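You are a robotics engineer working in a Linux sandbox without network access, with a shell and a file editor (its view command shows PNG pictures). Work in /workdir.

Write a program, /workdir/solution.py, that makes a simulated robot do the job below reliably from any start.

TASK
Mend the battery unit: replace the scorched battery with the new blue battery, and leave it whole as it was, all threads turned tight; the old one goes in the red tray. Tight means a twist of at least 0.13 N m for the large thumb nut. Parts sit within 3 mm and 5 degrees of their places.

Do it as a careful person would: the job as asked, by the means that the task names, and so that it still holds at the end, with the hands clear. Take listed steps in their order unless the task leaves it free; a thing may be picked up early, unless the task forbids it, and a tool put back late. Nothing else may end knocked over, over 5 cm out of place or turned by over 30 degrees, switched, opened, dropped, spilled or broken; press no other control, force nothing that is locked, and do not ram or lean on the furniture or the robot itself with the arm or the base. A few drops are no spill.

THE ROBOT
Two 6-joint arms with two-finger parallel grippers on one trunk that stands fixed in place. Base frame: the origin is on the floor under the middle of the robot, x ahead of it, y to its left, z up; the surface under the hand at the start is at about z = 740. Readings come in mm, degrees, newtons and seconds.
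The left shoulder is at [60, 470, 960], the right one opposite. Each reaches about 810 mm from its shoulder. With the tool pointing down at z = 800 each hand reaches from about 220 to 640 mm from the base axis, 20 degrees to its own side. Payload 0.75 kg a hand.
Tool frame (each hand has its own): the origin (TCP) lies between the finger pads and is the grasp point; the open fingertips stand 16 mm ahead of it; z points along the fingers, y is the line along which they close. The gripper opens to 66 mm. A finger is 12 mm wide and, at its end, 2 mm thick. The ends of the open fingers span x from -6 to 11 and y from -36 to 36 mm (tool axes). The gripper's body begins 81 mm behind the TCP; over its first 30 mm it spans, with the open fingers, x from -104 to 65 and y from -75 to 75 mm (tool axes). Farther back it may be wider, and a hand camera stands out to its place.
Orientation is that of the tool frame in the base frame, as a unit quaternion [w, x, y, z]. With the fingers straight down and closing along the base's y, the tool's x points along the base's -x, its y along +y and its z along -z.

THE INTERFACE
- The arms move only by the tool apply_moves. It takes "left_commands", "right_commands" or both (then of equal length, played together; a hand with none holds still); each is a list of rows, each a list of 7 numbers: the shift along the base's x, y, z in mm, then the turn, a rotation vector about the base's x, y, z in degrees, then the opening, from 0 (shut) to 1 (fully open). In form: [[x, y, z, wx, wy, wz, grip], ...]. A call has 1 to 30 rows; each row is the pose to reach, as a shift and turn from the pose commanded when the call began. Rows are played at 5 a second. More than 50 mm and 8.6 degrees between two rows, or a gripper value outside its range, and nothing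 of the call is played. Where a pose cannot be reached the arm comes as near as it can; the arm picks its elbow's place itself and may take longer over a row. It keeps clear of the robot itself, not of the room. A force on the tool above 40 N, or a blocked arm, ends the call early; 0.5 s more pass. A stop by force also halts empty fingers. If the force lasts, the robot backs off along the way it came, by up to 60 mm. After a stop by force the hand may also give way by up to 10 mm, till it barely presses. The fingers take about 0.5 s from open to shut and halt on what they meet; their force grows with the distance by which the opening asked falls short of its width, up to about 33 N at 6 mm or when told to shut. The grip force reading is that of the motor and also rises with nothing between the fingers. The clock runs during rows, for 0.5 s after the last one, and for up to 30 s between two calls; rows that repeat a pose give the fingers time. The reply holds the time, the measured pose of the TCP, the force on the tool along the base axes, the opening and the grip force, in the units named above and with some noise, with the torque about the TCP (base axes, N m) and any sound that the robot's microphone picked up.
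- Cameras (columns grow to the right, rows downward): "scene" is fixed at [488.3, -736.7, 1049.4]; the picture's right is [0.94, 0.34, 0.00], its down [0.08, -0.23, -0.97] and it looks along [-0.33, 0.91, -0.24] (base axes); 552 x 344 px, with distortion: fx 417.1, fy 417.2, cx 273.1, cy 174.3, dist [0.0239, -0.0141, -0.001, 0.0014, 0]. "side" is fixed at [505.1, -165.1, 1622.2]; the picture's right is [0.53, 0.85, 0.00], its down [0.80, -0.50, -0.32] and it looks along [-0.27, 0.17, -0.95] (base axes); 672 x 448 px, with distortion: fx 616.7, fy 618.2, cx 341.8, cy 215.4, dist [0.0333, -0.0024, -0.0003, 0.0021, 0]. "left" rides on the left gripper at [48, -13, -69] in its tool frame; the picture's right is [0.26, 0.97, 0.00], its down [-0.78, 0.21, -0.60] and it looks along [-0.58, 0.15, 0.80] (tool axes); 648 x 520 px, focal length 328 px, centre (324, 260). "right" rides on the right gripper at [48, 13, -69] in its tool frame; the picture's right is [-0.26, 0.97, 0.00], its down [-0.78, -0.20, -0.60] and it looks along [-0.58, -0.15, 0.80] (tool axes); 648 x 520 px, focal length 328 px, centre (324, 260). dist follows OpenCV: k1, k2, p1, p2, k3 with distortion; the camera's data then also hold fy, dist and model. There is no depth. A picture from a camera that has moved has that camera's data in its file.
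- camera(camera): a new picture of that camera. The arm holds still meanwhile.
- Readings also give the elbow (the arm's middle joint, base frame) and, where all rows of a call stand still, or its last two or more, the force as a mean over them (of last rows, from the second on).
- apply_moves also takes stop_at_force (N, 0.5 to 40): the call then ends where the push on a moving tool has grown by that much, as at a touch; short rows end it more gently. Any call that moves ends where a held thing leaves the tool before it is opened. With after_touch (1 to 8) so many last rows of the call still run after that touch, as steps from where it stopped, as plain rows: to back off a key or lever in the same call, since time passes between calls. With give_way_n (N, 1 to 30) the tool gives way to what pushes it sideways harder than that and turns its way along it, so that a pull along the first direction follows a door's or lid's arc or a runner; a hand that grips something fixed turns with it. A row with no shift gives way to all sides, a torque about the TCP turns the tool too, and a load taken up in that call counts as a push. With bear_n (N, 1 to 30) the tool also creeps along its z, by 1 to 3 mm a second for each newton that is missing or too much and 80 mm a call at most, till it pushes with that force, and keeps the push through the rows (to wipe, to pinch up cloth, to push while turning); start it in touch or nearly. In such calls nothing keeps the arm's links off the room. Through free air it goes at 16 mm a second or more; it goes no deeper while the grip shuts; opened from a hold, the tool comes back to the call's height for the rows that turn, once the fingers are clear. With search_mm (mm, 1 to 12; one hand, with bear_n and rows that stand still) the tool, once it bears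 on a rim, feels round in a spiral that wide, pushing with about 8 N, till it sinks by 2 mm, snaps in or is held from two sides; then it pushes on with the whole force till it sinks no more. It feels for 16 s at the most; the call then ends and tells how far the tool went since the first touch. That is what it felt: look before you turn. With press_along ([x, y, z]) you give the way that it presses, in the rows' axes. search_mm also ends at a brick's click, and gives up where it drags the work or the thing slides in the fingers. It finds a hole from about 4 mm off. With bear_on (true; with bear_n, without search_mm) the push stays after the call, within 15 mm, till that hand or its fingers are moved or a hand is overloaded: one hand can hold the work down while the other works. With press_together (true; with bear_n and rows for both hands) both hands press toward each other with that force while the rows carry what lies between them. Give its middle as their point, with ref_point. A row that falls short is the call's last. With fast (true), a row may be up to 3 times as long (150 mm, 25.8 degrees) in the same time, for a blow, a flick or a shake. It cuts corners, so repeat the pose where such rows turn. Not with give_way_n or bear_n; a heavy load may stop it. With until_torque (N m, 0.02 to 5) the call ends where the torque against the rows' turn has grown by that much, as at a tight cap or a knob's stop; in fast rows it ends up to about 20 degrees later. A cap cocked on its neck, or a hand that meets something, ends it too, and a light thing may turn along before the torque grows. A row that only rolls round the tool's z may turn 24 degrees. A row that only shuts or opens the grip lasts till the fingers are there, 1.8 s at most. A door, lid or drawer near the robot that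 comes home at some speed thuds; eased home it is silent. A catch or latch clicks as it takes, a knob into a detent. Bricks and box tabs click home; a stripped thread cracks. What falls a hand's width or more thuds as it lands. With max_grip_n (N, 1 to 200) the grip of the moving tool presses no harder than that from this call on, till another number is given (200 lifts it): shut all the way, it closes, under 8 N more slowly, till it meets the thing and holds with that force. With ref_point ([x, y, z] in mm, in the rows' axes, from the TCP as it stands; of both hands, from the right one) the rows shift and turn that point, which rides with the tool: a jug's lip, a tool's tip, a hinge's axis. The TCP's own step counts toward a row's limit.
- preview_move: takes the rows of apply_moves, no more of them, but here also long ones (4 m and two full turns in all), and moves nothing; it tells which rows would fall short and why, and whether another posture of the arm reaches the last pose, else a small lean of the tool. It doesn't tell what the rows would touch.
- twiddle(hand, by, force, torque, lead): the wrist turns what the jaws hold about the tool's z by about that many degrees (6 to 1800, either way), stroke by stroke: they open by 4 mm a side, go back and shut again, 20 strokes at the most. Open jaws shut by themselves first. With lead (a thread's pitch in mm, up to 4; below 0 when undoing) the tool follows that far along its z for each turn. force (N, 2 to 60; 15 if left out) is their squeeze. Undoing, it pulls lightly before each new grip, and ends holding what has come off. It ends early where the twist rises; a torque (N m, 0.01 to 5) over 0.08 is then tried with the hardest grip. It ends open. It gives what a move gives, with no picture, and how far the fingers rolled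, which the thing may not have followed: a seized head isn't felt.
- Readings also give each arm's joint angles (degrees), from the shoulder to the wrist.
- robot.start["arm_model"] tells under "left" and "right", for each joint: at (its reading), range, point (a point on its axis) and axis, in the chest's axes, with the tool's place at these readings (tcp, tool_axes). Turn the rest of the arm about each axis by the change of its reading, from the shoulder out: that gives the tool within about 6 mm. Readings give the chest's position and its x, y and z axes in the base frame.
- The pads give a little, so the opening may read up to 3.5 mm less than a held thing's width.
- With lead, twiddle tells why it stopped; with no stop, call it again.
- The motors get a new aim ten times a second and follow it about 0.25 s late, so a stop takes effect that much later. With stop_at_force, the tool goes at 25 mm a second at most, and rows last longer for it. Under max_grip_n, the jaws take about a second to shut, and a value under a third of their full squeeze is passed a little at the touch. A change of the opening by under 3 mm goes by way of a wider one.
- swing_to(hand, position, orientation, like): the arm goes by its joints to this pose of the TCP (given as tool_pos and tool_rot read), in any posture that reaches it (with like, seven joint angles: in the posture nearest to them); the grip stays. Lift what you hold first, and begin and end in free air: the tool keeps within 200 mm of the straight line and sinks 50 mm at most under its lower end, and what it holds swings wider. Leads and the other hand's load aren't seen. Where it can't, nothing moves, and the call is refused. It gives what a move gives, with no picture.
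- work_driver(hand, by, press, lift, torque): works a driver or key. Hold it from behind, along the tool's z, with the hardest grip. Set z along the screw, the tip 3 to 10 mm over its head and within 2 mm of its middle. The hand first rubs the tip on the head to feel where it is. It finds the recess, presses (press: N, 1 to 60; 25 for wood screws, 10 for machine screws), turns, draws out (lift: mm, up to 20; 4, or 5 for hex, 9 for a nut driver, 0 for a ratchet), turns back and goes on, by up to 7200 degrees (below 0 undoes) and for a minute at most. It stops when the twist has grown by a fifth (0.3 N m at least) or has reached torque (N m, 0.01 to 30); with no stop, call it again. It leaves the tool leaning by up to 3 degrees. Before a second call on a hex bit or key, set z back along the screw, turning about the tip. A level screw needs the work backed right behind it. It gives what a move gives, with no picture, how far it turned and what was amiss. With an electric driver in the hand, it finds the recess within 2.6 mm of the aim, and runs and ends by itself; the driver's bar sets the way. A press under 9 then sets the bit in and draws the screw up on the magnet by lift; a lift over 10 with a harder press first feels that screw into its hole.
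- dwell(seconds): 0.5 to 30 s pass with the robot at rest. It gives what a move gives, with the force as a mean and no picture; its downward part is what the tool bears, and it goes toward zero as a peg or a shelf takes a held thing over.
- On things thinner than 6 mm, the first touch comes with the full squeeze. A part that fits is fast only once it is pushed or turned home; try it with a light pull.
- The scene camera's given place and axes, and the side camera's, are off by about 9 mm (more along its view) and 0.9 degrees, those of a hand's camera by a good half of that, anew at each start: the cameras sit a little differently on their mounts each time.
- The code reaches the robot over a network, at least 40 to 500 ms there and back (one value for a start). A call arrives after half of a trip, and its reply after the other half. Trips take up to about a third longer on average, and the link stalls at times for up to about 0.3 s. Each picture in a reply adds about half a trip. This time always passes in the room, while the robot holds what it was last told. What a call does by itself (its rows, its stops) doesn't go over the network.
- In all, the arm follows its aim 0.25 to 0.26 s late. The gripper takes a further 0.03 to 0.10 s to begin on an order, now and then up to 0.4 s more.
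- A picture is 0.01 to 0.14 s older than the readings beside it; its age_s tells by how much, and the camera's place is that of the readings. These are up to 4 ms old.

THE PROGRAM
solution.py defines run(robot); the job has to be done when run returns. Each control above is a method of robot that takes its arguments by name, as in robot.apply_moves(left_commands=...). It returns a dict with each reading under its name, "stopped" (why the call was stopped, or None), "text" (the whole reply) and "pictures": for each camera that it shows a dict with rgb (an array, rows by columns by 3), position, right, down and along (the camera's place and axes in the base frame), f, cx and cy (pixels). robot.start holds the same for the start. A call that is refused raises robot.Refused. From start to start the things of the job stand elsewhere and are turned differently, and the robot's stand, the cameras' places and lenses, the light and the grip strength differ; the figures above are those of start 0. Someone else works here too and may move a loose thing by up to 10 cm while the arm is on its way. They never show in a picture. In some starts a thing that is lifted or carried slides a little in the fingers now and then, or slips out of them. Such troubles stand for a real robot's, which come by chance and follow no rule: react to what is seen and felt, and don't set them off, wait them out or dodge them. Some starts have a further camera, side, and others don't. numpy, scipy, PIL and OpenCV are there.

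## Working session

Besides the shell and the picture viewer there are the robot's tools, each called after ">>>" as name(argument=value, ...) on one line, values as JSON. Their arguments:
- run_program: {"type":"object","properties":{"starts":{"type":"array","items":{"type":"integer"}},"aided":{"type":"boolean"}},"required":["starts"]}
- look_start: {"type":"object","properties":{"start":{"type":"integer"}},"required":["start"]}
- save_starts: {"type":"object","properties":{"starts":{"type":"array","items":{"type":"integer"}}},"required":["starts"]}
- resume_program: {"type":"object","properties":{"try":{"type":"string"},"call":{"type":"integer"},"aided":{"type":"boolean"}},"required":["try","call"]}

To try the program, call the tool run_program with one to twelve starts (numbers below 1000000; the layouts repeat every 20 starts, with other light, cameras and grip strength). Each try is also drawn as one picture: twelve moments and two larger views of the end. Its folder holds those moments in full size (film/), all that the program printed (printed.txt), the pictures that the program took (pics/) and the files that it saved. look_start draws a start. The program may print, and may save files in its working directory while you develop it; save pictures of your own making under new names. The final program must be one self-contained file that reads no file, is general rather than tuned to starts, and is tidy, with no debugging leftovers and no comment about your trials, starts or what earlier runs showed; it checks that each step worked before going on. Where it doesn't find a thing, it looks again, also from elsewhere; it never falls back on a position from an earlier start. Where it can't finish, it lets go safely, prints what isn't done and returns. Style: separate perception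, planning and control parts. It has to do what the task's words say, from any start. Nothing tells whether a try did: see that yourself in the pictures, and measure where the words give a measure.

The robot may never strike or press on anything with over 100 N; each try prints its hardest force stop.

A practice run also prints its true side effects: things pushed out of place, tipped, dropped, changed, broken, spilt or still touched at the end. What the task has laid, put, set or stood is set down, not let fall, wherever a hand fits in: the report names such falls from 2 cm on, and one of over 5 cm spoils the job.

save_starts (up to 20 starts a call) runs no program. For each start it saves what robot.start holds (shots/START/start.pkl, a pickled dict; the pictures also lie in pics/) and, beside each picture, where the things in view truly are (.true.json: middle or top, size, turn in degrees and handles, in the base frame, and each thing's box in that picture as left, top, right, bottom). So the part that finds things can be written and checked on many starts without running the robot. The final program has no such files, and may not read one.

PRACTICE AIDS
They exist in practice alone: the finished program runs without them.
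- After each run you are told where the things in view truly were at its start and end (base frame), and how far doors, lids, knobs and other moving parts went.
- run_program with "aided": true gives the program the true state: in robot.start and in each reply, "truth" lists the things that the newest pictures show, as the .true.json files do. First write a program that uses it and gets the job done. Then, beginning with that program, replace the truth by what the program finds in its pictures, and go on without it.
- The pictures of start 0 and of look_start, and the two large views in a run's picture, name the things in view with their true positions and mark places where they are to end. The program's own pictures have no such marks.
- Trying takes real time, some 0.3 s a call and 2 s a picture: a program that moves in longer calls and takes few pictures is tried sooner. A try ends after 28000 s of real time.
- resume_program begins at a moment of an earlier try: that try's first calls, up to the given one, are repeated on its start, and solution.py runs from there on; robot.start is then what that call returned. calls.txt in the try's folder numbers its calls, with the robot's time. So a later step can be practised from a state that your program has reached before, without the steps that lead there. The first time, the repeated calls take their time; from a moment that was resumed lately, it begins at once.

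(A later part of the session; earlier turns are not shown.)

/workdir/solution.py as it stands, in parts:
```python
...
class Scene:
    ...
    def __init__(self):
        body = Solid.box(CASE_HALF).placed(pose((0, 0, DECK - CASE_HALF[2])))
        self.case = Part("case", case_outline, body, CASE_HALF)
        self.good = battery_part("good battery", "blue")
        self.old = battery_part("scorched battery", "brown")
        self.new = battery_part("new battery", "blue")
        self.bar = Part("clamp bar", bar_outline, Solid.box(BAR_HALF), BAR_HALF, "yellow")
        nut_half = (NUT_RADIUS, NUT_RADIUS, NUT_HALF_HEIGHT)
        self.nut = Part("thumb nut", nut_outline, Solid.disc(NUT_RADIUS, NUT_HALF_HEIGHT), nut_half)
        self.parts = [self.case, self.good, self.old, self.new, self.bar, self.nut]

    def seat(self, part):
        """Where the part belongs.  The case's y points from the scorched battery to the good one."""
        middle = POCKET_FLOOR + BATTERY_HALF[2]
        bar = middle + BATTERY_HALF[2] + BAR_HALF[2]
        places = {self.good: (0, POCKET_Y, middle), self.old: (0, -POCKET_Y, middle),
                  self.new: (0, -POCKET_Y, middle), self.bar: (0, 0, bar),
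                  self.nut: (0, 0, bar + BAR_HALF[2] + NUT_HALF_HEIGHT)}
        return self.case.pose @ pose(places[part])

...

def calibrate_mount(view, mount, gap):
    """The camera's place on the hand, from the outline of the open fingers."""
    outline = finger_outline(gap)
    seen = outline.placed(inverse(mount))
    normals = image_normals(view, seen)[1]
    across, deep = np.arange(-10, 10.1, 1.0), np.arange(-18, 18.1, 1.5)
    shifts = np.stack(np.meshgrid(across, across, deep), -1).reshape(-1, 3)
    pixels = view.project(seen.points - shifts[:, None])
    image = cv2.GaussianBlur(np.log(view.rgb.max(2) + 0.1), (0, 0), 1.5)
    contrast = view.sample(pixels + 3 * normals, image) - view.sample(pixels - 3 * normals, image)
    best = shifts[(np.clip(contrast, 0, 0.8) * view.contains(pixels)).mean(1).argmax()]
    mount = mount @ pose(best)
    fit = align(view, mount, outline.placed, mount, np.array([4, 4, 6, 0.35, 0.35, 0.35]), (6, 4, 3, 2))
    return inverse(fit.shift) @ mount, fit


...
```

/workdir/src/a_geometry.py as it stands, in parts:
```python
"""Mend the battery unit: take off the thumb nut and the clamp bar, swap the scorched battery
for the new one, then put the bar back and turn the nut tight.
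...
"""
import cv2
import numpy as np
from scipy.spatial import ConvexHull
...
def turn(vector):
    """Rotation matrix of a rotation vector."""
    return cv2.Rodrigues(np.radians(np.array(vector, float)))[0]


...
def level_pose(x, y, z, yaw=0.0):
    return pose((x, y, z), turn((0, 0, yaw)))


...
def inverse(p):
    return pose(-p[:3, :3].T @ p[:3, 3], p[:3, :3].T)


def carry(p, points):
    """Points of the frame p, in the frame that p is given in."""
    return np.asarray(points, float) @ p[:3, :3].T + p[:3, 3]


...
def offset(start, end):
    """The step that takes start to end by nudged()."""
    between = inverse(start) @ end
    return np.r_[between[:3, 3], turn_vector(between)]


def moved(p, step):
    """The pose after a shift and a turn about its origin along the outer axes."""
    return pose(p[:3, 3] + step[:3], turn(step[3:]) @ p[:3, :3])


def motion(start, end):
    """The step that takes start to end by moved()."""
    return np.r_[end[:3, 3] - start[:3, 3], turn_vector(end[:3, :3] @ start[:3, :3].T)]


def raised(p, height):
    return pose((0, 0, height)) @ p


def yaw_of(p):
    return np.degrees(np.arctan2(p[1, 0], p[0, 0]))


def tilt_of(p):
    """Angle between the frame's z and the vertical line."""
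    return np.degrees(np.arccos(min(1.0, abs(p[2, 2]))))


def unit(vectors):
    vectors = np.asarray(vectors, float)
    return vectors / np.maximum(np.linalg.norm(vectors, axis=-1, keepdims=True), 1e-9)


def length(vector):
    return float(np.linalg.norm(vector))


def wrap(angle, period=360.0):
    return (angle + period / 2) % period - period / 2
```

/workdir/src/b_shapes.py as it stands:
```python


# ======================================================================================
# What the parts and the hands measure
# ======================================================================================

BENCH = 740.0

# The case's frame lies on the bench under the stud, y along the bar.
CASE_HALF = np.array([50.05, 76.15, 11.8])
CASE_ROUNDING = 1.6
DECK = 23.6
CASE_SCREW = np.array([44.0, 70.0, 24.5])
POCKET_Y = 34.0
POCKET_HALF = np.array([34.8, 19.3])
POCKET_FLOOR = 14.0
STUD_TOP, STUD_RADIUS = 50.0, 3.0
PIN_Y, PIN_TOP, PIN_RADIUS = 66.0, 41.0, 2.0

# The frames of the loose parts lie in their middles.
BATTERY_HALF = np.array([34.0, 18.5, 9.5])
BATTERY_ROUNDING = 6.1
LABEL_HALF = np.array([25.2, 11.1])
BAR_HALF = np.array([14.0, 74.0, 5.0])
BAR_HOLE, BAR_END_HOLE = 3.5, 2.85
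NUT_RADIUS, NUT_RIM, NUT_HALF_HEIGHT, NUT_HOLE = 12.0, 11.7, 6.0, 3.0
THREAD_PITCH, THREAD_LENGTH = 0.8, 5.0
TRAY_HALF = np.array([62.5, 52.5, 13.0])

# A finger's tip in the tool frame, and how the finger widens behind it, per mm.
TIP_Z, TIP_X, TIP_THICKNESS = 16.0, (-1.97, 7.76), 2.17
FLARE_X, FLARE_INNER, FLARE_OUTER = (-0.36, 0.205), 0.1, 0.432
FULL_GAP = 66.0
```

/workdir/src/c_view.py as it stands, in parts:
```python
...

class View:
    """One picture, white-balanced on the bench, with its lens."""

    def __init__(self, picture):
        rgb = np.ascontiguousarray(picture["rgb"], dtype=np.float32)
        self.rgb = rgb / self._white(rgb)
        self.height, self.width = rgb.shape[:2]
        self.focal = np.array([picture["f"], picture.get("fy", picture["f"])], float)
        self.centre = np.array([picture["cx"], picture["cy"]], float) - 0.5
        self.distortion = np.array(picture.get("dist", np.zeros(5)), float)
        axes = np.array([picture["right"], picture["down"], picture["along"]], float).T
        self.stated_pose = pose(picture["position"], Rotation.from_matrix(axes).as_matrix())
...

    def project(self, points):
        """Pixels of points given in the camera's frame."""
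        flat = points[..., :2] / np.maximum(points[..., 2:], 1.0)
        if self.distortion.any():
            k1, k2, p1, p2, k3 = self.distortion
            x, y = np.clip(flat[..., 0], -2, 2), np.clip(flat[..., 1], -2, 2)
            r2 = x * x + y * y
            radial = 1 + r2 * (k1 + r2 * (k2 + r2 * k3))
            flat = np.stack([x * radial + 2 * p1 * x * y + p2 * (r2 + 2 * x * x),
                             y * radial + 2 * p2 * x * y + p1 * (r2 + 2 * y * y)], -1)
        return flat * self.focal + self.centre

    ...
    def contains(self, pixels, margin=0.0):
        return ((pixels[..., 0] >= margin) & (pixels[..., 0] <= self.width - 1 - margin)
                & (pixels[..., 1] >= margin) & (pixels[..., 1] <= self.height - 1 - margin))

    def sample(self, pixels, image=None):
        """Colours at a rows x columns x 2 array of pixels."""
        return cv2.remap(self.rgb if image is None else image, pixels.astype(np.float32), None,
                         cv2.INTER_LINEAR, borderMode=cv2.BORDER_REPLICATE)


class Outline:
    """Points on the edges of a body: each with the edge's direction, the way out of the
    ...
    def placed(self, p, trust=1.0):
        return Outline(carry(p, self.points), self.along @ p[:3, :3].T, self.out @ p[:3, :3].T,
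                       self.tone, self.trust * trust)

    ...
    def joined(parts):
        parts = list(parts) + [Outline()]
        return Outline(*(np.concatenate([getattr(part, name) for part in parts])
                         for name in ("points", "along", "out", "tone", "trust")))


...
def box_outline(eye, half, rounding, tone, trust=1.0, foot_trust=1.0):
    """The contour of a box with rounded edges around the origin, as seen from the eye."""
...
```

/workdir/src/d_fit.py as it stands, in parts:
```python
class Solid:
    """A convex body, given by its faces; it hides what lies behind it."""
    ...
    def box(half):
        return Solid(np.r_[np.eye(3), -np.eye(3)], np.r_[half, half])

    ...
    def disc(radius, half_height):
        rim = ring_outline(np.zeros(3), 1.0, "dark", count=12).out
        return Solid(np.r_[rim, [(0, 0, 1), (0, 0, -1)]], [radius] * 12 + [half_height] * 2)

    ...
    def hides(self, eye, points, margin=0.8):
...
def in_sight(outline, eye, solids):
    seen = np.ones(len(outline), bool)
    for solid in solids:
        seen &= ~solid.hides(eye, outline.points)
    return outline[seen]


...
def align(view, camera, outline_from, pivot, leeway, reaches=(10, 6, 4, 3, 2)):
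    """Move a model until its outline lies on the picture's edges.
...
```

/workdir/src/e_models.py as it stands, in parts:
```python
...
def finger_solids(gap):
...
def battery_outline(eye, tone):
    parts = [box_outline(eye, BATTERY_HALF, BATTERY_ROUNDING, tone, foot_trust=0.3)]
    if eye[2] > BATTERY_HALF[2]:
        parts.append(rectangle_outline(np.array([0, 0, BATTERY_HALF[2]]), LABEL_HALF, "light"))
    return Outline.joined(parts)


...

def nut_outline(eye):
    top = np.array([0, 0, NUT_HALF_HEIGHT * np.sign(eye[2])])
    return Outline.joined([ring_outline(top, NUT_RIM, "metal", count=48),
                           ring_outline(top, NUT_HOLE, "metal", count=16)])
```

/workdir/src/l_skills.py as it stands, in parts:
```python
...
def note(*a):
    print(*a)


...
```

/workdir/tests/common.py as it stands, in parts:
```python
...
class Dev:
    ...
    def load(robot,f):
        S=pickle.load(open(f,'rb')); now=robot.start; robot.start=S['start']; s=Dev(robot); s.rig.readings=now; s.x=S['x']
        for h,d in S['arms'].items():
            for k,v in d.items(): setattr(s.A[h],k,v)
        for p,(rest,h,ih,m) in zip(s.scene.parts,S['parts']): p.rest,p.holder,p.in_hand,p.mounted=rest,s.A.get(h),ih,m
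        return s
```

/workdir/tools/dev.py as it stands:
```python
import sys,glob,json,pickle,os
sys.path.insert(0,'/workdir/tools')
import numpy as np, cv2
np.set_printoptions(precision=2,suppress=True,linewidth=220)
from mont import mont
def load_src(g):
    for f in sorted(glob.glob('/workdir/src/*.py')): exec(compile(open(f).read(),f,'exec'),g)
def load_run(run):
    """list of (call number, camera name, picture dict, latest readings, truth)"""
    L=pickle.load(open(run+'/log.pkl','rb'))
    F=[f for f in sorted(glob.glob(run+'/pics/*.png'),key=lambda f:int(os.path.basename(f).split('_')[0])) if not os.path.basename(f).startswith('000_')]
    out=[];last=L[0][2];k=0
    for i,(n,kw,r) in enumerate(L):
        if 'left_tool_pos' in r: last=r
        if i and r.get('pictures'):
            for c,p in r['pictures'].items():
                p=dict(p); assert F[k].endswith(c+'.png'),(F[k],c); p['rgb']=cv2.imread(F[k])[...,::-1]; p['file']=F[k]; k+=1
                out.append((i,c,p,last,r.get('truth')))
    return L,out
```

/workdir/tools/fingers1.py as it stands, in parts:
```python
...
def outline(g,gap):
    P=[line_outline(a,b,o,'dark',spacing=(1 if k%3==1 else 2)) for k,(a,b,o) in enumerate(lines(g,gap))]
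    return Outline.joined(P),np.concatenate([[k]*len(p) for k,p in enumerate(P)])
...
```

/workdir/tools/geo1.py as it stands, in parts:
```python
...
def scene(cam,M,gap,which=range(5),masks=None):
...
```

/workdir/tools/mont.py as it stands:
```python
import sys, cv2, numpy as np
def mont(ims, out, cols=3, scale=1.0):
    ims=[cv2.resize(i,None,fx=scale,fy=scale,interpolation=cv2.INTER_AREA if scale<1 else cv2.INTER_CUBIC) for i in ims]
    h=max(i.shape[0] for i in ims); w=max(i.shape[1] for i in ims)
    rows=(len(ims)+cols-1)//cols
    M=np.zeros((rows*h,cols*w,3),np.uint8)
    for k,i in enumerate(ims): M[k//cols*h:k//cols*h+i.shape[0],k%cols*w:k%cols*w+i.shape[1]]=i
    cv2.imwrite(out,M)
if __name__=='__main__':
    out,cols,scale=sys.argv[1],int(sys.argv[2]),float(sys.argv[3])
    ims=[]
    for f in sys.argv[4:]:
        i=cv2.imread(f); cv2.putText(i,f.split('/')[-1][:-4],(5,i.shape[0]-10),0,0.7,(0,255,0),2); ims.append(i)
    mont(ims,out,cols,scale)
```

View /workdir/view/a.jpg

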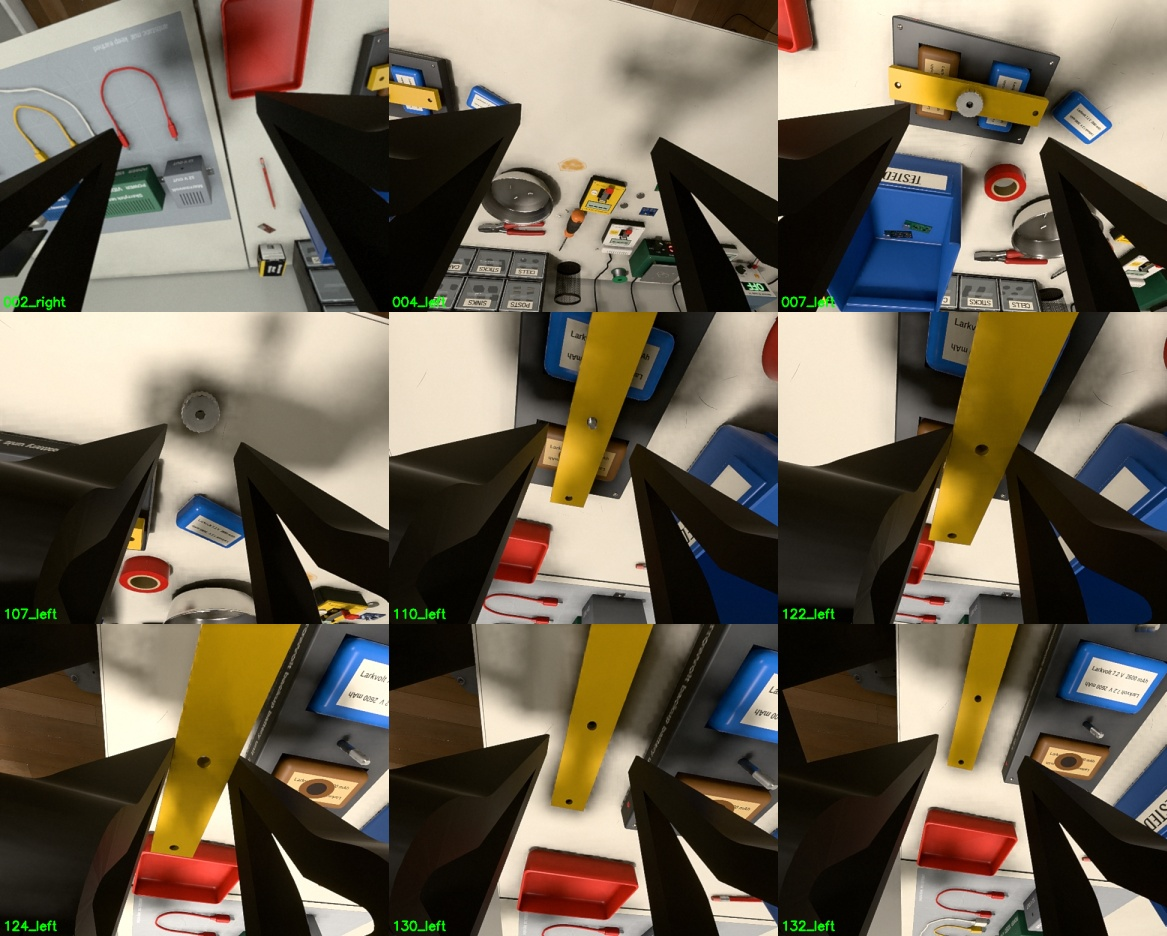

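```bash
cd /workdir; cp -r src /tmp/src_before_job
python3 - <<'EOF'
import re
def sub(f,a,b):
    s=open(f).read(); assert s.count(a)==1,(f,a,s.count(a)); open(f,'w').write(s.replace(a,b))
sub('src/a_geometry.py','import cv2\n','from collections import namedtuple\nfrom functools import cached_property\n\nimport cv2\n')
open('src/a_geometry.py','a').write('''

def ramp(values, start, end):
    """0 at start and before it, 1 at end and beyond it."""
    return np.clip((values - start) / (end - start), 0, 1)


def plan_grid(centre, half, step, z):
    """Level points around the centre: rows along x, columns along y."""
    xs, ys = (centre[k] + np.arange(-(half[k] // step), half[k] // step + 1) * step for k in (0, 1))
    return np.stack([*np.meshgrid(xs, ys, indexing="ij"), np.full((len(xs), len(ys)), z)], -1)


def outside(p, points, half, rounding=0.0):
    """Seen from above, how far the points lie outside a rounded rectangle in the frame p."""
    local = np.abs((points[..., :2] - p[:2, 3]) @ turn((0, 0, yaw_of(p)))[:2, :2]) - half[:2] + rounding
    x, y = local[..., 0], local[..., 1]
    return np.hypot(np.maximum(x, 0), np.maximum(y, 0)) + np.minimum(np.maximum(x, y), 0) - rounding
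''')
sub('src/b_shapes.py','TRAY_HALF = np.array([62.5, 52.5, 13.0])\n','TRAY_HALF = np.array([62.5, 52.5, 13.0])\nTRAY_WALL = 4.0\n')
open('src/b_shapes.py','a').write('''
# The lowest corners of the hand's camera and body in the tool frame, and the robot's own platform.
HAND_CORNERS = np.array([(80, -25, -55), (80, 25, -55), (50, 0, -55), (55, -60, -81), (55, 60, -81),
                         (0, -75, -81), (0, 75, -81), (-60, -60, -81), (-60, 60, -81),
                         (-104, -30, -81), (-104, 30, -81), (-75, 0, -81)], float)
PLATFORM_FRONT, PLATFORM_TOP = 170.0, 835.0
''')
sub('src/c_view.py','''}


class View:''','''}
HUES = {"yellow": (49, 9), "blue": (215, 20), "brown": (28, 11), "red": (0, 11)}    # middle, half width


class View:''')
sub('src/c_view.py','''    def project(self, points):''','''    @cached_property
    def colours(self):
        """For each name, how far each pixel is of that kind (0 to 1)."""
        hue, saturation, value = cv2.split(cv2.cvtColor(cv2.GaussianBlur(self.rgb, (0, 0), 0.8), cv2.COLOR_RGB2HSV))
        vivid = ramp(saturation, 0.28, 0.45) * ramp(value, 0.08, 0.16)
        maps = {name: vivid * ramp(np.abs(wrap(hue - middle)), half + 5, half) for name, (middle, half) in HUES.items()}
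        level = cv2.GaussianBlur(np.log(value + 0.15), (0, 0), 0.8)
        edge = ramp(np.hypot(*np.gradient(level)), 0.015, 0.04)
        pale = ramp(value, 0.25, 0.4) * ramp(saturation, 0.35, 0.22)
        return dict(maps, vivid=vivid, dark=ramp(value, 0.55, 0.4) * (1 - vivid), pale=pale, edge=edge,
                    bare=pale * (1 - edge))

    def project(self, points):''')
sub('src/e_models.py','''def nut_outline(eye):''','''def tray_outline(eye):
    return box_outline(eye, TRAY_HALF, 1.0, "red", foot_trust=0.3)


def nut_outline(eye):''')
s=open('src/f_scene.py').read()
open('src/e_models.py','a').write('\n\n'+s[s.index('def calibrate_mount'):])
EOF
cat >> src/e_models.py <<'EOF'


# Seen from above, a part is a set of bands: each has, or lacks, a colour between two distances
# from the part's contour (below 0 is inside).  What it stands in the way with is a set of blocks.
Band = namedtuple("Band", "colour sign inner outer")
Block = namedtuple("Block", "centre half top")


class Part:
    """A thing of the job.  While a hand holds it, its pose follows that hand."""

    def __init__(self, name, half, outline, solid, bands, blocks=None, rounding=0.0):
        self.name, self.half, self.rounding = name, np.array(half, float), rounding
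        self.outline, self.solid, self.bands = outline, solid, bands
        self.blocks = blocks or [Block((0, 0), self.half[:2], self.half[2])]
        self.rest = None         # where it was seen last
        self.known = False       # it is believed to be there still
        self.mounted = False     # it is a part of the unit
        self.perched = False     # it lies on other parts, at a height and slant that must be seen
        self.holder, self.in_hand = None, None

    @property
    def pose(self):
        return self.rest if self.holder is None else self.holder.tool @ self.in_hand

    def put(self, p, mounted=False, perched=False):
        self.rest, self.known, self.mounted, self.perched, self.holder = p, True, mounted, perched, None

    def attach(self, arm):
        self.in_hand = inverse(arm.tool) @ self.pose
        self.in_hand[1, 3] = 0.0
        self.holder, self.mounted, self.perched = arm, False, False

    def lose(self):
        self.rest, self.known, self.holder = self.pose, False, None


def case_part():
    body = Solid.box(CASE_HALF).placed(pose((0, 0, DECK - CASE_HALF[2])))
    blocks = [Block((0, 0), CASE_HALF[:2], DECK), Block((0, 0), np.full(2, STUD_RADIUS), STUD_TOP)]
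    blocks += [Block((0, y), np.full(2, PIN_RADIUS), PIN_TOP) for y in (-PIN_Y, PIN_Y)]
    return Part("case", CASE_HALF, case_outline, body, [Band("dark", 1, -99, -3), Band("dark", -1, 10, 18)], blocks)


def battery_part(name, colour):
    ball = unit([(x, y, z) for x in (-1, 0, 1) for y in (-1, 0, 1) for z in (-1, 0, 1) if x or y or z])
    solid = Solid(ball, np.abs(ball) @ (BATTERY_HALF - BATTERY_ROUNDING) + BATTERY_ROUNDING)
    bands = [Band(colour, 1, -7, -1), Band("pale" if colour == "blue" else colour, 1, -99, -9), Band(colour, -1, 7, 14)]
    return Part(name, BATTERY_HALF, lambda eye: battery_outline(eye, colour), solid, bands, rounding=BATTERY_ROUNDING)


def bar_part():
    return Part("clamp bar", BAR_HALF, bar_outline, Solid.box(BAR_HALF),
                [Band("yellow", 1, -99, -1), Band("yellow", -1, 5, 12)])


def nut_part():
    hole = NUT_HOLE - NUT_RADIUS
    bands = [Band("edge", 1, -1.5, 1), Band("edge", 1, hole - 1, hole + 1), Band("edge", -1, 6, 10)]
    return Part("thumb nut", (NUT_RADIUS, NUT_RADIUS, NUT_HALF_HEIGHT), nut_outline,
                Solid.disc(NUT_RADIUS, NUT_HALF_HEIGHT), bands, rounding=NUT_RADIUS)


def tray_part():
    (x, y, z), wall = TRAY_HALF, TRAY_WALL / 2
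    floor = Solid.box((x, y, wall)).placed(pose((0, 0, wall - z)))
    blocks = [Block((0, 0), TRAY_HALF[:2], TRAY_WALL - z)]
    for sign in (-1, 1):
        blocks += [Block((sign * (x - wall), 0), np.array([wall, y]), z),
                   Block((0, sign * (y - wall)), np.array([x, wall]), z)]
    return Part("red tray", TRAY_HALF, tray_outline, floor, [Band("red", 1, -99, -3), Band("red", -1, 10, 20)], blocks)
EOF
cat > src/f_scene.py <<'EOF'


# ======================================================================================
# Perception: where the parts are
# ======================================================================================

class Sight:
    """A picture of a hand's camera.  Its pose follows what is learnt about that arm."""

    def __init__(self, view, arm):
        self.view, self.arm = view, arm
        self.read_pose, self.finger_solids = arm.read_pose, finger_solids(arm.gap)

    @property
    def tool(self):
        return moved(self.read_pose, self.arm.error)

    @property
    def camera(self):
        return self.tool @ self.arm.mount

    @property
    def fingers(self):
        tool = self.tool
        return [solid.placed(tool) for solid in self.finger_solids]

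    def plan(self, grid, names, solids):
        """The named colours at a grid of points, from -1 (not at all) to 1; 0 where hidden."""
        camera = self.camera
        local = carry(inverse(camera), grid)
        pixels = self.view.project(local)
        seen = self.view.contains(pixels, 1) & (local[..., 2] > 20)
        for solid in self.fingers + solids:
            seen[seen] = ~solid.hides(camera[:3, 3], grid[seen], margin=1.5)
        return {name: (2 * self.view.sample(pixels, self.view.colours[name]) - 1) * seen for name in names}


class Scene:
    """The parts, and how they are found and followed in pictures."""

    # How far a pose may be off (three shifts, three turns), and how far edges are sought in pixels.
    NEAR = (10, 10, 4, 1.5, 1.5, 5), (12, 8, 6, 4, 3, 2)
    FAR = (15, 15, 8, 3, 3, 8), (24, 16, 12, 8, 6, 4, 3, 2)
    FOUND = (15, 15, 15, 3, 3, 8), (10, 8, 6, 4, 3, 2)
    LOOSE = (8, 8, 12, 8, 8, 8), (16, 12, 8, 6, 4, 3, 2)
    HELD = (3, 3, 3, 3, 3, 3), (12, 8, 6, 4, 3, 2)

    def __init__(self):
        self.case, self.bar, self.nut, self.tray = case_part(), bar_part(), nut_part(), tray_part()
        self.good = battery_part("good battery", "blue")
        self.old = battery_part("scorched battery", "brown")
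        self.new = battery_part("new battery", "blue")
        self.parts = [self.case, self.tray, self.good, self.old, self.new, self.bar, self.nut]
        self.case.rest, self.case.mounted = level_pose(0, 0, BENCH), True
        for part in (self.good, self.old, self.bar, self.nut):
            part.rest, part.mounted = self.seat(part), True

    def seat(self, part):
        """Where the part belongs.  The case's y points from the scorched battery to the good one."""
        middle = POCKET_FLOOR + BATTERY_HALF[2]
        bar = middle + BATTERY_HALF[2] + BAR_HALF[2]
        places = {self.good: (0, POCKET_Y, middle), self.old: (0, -POCKET_Y, middle),
                  self.new: (0, -POCKET_Y, middle), self.bar: (0, 0, bar),
                  self.nut: (0, 0, bar + BAR_HALF[2] + NUT_HALF_HEIGHT)}
        return self.case.pose @ pose(places[part])

    def off_seat(self, part, p):
        """How far the pose p lies from the part's seat; end for end makes no difference."""
        between = inverse(self.seat(part)) @ p
        return between[:3, 3], tilt_of(between), 0.0 if part is self.nut else wrap(yaw_of(between), 180)

    def seated(self, part, p):
        shift, tilt, yaw = self.off_seat(part, p)
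        return np.abs(shift).max() < 2.5 and tilt < 3 and abs(yaw) < 3

    def in_tray(self, part):
        return outside(self.tray.pose, part.pose[:3, 3], TRAY_HALF) < -BATTERY_HALF[1] and not part.perched

    def held(self, arm):
        return next((part for part in self.parts if part.holder is arm), None)

    def tops(self, points, margin=0.0, skip=None):
        """How high above the bench the resting parts reach within the margin of each point."""
        tops = np.zeros(points.shape[:-1])
        for part in self.parts:
            if part.known and part.holder is None and part is not skip:
                slant = np.abs(part.rest[2, :2]) @ part.half[:2]
                for block in part.blocks:
                    near = outside(part.rest @ pose((*block.centre, 0)), points, block.half) < margin
                    tops = np.maximum(tops, near * (part.rest[2, 3] + block.top + slant - BENCH))
        return tops

    def _placed(self, part, p):
        """The poses of the part and of all that is mounted on it, were it at p."""
        if part is not self.case:
            return {part: p}
        shift = p @ inverse(part.pose)
        return {member: shift @ member.pose for member in self.parts if member.mounted}

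    def _outline(self, sight, placed):
        """What the camera sees of the placed parts."""
        eye = sight.camera[:3, 3]
        poses = {**{part: part.pose for part in self.parts if part.known}, **placed}
        solids = {part: part.solid.placed(p) for part, p in poses.items()}
        return Outline.joined(
            in_sight(part.outline(carry(inverse(p), eye)).placed(p), eye,
                     sight.fingers + [solid for other, solid in solids.items() if other is not part])
            for part, p in placed.items())

    def fit(self, sight, part, guess, leeway, reaches):
        """The part's pose by its outline near the guess, or None where it doesn't fit there."""
        pivot = guess @ pose((0, 0, DECK)) if part is self.case else guess
        if part is self.nut:    # too small to tell its slant, and round
            leeway = (*leeway[:3], 0.3, 0.3, 0.01)
        fit = align(sight.view, sight.camera, lambda shift: self._outline(sight, self._placed(part, shift @ guess)),
                    pivot, np.array(leeway, float), reaches)
        support, points = {self.nut: (0.42, 20), self.case: (0.55, 70)}.get(part, (0.58, 28))
        certain = max(fit.spread[0, 0], fit.spread[1, 1]) < 2.5 ** 2
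        note('    fit', part.name, round(fit.support, 2), fit.points, offset(guess, fit.shift @ guess), np.sqrt(np.diag(fit.spread))[:3])  #dbg
        return fit.shift @ guess if fit.support > support and fit.points >= points and certain else None

    def _pattern(self, part, yaw, step):
        """The part's bands as masks of a plan view; the lower parts of a group show only in part."""
        grid = plan_grid((0, 0), np.full(2, length(part.half[:2]) + 20), step, 0.0)
        covered, masks = np.zeros(grid.shape[:2], bool), []
        for member, p in reversed(self._placed(part, level_pose(0, 0, 0, yaw)).items()):
            distance = outside(p, grid, member.half, member.rounding)
            for band in member.bands:
                mask = (distance > band.inner) & (distance < band.outer) & ~covered
                if member is part or (band.sign > 0 and band.colour in HUES):
                    masks.append((band.colour, (band.sign * mask / max(mask.sum(), 1)).astype(np.float32)))
            covered |= distance < 1
        return masks

    def _search(self, sight, part, ground):
        """Likely poses of the part, if it lies so high above the bench, the best first."""
        step, half = (1.25, (150, 150)) if part is self.nut else (3.0, (300, 400))
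        middle = BENCH + ground + (0 if part is self.case else part.half[2])
        top = BENCH + DECK + BATTERY_HALF[2] if part is self.case else middle + part.half[2]
        grid = plan_grid(part.pose[:2, 3] if part is self.nut else sight.tool[:2, 3], half, step, top)
        yaws = [0] if part is self.nut else range(0, 360 if part is self.case else 180, 10)
        if part is self.case and part.known:
            yaws = yaw_of(part.pose) + np.arange(-60, 61, 10)
        patterns = [self._pattern(part, yaw, step) for yaw in yaws]
        solids = [other.solid.placed(other.pose) for other in self.parts if other.known and other is not part
                  and (other.holder or (other.mounted and part is not self.case))]
        colours = sight.plan(grid, {name for name, _ in patterns[0]}, solids)
        scores = np.array([np.mean([cv2.filter2D(colours[name], -1, mask, borderType=cv2.BORDER_CONSTANT)
                                    for name, mask in pattern], 0) for pattern in patterns])
        if part is self.nut:
            scores *= np.abs(self.tops(grid, skip=part) - ground) < 5
        found = []
        while scores.max() > 0.4 and len(found) < 3:
            k, row, column = np.unravel_index(scores.argmax(), scores.shape)
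            found.append((scores.max(), level_pose(*grid[row, column, :2], middle, yaws[k])))
            scores *= np.linalg.norm(grid - grid[row, column], axis=2) > 25
        return found

    def _adopt(self, sight, part, seen):
        """Take over a part's pose as seen.  It lies level at a known height, so what the picture says
        against that is put down to the arm's readings; so is a small shift of the case."""
        level = level_pose(seen[0, 3], seen[1, 3], part.pose[2, 3], yaw_of(seen))
        tool = level @ inverse(seen) @ sight.tool
        level[:2, 3] += sight.tool[:2, 3] - tool[:2, 3]
        if part is self.case and part.known and length(level[:2, 3] - part.pose[:2, 3]) < 20:
            level[:2, 3] = part.pose[:2, 3]
        sight.arm.error = motion(sight.read_pose, level @ inverse(seen) @ sight.tool)
        for member, p in self._placed(part, level).items():
            member.put(p, member.mounted)

    def track(self, sight, part):
        """Follow a resting part that lies about where it is believed to; tells whether it does."""
        if not part.known:
            return False
        for leeway, reaches in [self.LOOSE] if part.perched else [self.NEAR, self.FAR]:
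            if part is self.nut:
                leeway = (*leeway[:2], 0.3, *leeway[3:])
            seen = self.fit(sight, part, part.pose, leeway, reaches)
            if seen is not None:
                if part.perched:
                    part.rest = seen
                else:
                    self._adopt(sight, part, seen)
                return True
        return False

    def locate(self, sight, part):
        """Search the whole picture for a part; one that was let fall may lie on the unit."""
        grounds = [0.0]
        if part.pose is not None and part not in (self.case, self.tray):
            steps = (DECK, DECK + BATTERY_HALF[2], DECK + BATTERY_HALF[2] + 2 * BAR_HALF[2])
            grounds += steps if part is self.nut else steps[:1]
        found = sorted((hit for ground in grounds for hit in self._search(sight, part, ground)), key=lambda hit: -hit[0])
        for score, guess in found[:4]:
            note('   candidate', part.name, round(score, 2), guess[:3, 3], yaw_of(guess))  #dbg
            raised_up = part is not self.case and guess[2, 3] > BENCH + DECK
            leeway, reaches = self.LOOSE if raised_up else self.FOUND
            seen = self.fit(sight, part, guess, (*leeway[:2], 0.3, *leeway[3:]) if part is self.nut else leeway, reaches)
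            if seen is not None and self._take(sight, part, seen):
                return True
        return False

    def _take(self, sight, part, seen):
        """Accept a pose that a search has found, unless the part cannot lie there."""
        if part is self.case:
            self._adopt(sight, part, seen)
            return True
        if part is self.new and length(seen[:3, 3] - self.good.pose[:3, 3]) < 15:
            return False
        footprint = carry(seen, plan_grid((0, 0), 0.9 * part.half, 2.5, 0.0))
        ground = self.tops(footprint, skip=part).max() * (part is not self.tray)
        height = seen[2, 3] - part.half[2] - BENCH
        if not -25 < height < ground + 25:
            return False
        if part is not self.tray and self.seated(part, seen):
            part.put(self.seat(part), mounted=True)
        elif part is not self.tray and ground > TRAY_WALL + 1 and height > 5:
            part.put(seen, perched=True)
        else:
            part.put(level_pose(*seen[:2, 3], BENCH + TRAY_WALL * (0 < ground <= TRAY_WALL + 1) + part.half[2]))
            self._adopt(sight, part, seen)
        return True

    def find(self, sight, part):
        return self.track(sight, part) or self.locate(sight, part)

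    def track_held(self, sight):
        """See how the held part sits in the fingers; tells whether it was seen."""
        part = self.held(sight.arm)
        for leeway, reaches in (self.HELD, self.LOOSE):
            seen = self.fit(sight, part, part.pose, (*leeway[:2], 1.0, *leeway[3:]) if part is self.nut else leeway, reaches)
            if seen is not None:
                part.in_hand = inverse(sight.tool) @ seen
                return True
        return False

    def measure_nut(self, sight):
        """How high the nut stands above its seat on the stud, or None if it isn't on the stud."""
        seen = self.fit(sight, self.nut, self.nut.pose, (0.3, 0.3, 2, 0, 0, 0), (8, 6, 4, 3, 2))
        if seen is None:
            return None
        rise = self.off_seat(self.nut, seen)[0][2]
        self.nut.rest = raised(self.seat(self.nut), rise)
        return rise


class BenchMap:
    """Which places on the bench have been seen bare."""

    STEP = 4.0

    def __init__(self, scene):
        self.scene = scene
        self.grid = plan_grid((420, 0), (280, 520), self.STEP, BENCH)
        self.bare = np.zeros(self.grid.shape[:2], bool)
        self.clutter = ~self.bare

    def _colour(self, sight, name):
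        solids = [part.solid.placed(part.pose) for part in self.scene.parts if part.known]
        return sight.plan(self.grid, [name], solids)[name] > 0

    def draw(self, sights):
        """Clutter is whatever lies behind the bench's front edge and is no part of the job."""
        seen = np.any([self._colour(sight, "bare") for sight in sights], 0).astype(np.uint8)
        self.bare = cv2.morphologyEx(seen, cv2.MORPH_CLOSE, np.ones((2, 2), np.uint8)) > 0
        front = np.argmax(self.bare.mean(1) > 0.3 * self.bare.mean(1).max())
        self.clutter = ~self.bare & (self.scene.tops(self.grid, 20) == 0)
        self.clutter[:front + 4] = False

    def recheck(self, sight):
        """Strike out the places near the hand where something coloured lies now."""
        near = np.linalg.norm(self.grid[..., :2] - sight.tool[:2, 3], axis=2) < 130
        coloured = self._colour(sight, "blue") | self._colour(sight, "red")
        self.bare &= ~(cv2.erode(coloured.astype(np.uint8), np.ones((3, 3), np.uint8)).astype(bool) & near)

    def _at(self, field, points):
        cells = np.rint((points[..., :2] - self.grid[0, 0, :2]) / self.STEP).astype(int)
        return field[tuple(np.clip(cells[..., k], 0, field.shape[k] - 1) for k in (0, 1))]

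    def room(self, points, skip):
        """The distance from each point to the nearest place that isn't free."""
        free = np.pad((self.bare & (self.scene.tops(self.grid, 2, skip) == 0))[1:-1, 1:-1], 1)
        return self._at(self.STEP * cv2.distanceTransform(free.astype(np.uint8), cv2.DIST_L2, 5), points)

    def cluttered(self, points):
        return self._at(cv2.blur(self.clutter.astype(np.float32), (7, 7)), points)
EOF
cat > /tmp/s1.py <<'EOF'
import sys; sys.path.insert(0,'/workdir/tools')
from dev import *
load_src(globals())
ims=[]
for f in ['runs/016_start0/pics/002_right','runs/016_start0/pics/004_left','runs/016_start0/pics/107_left','runs/016_start0/pics/132_left']:
    p=json.load(open(f+'.json')); p['rgb']=cv2.imread(f+'.png')[...,::-1]
    if 'f' not in p: print(p.keys())
    v=View(p); c=v.colours
    col=sum(c[n][...,None]*np.array(k) for n,k in dict(yellow=(0,255,255),blue=(255,80,0),brown=(0,90,170),red=(0,0,255),dark=(70,70,70),pale=(220,220,220)).items())
    ims+=[np.ascontiguousarray(p['rgb'][...,::-1]),np.clip(col,0,255).astype(np.uint8),cv2.cvtColor((c['edge']*255).astype(np.uint8),cv2.COLOR_GRAY2BGR)]
mont(ims,'view/a.jpg',3,.6)
EOF
python3 /tmp/s1.py
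```

```text
(no output)
```

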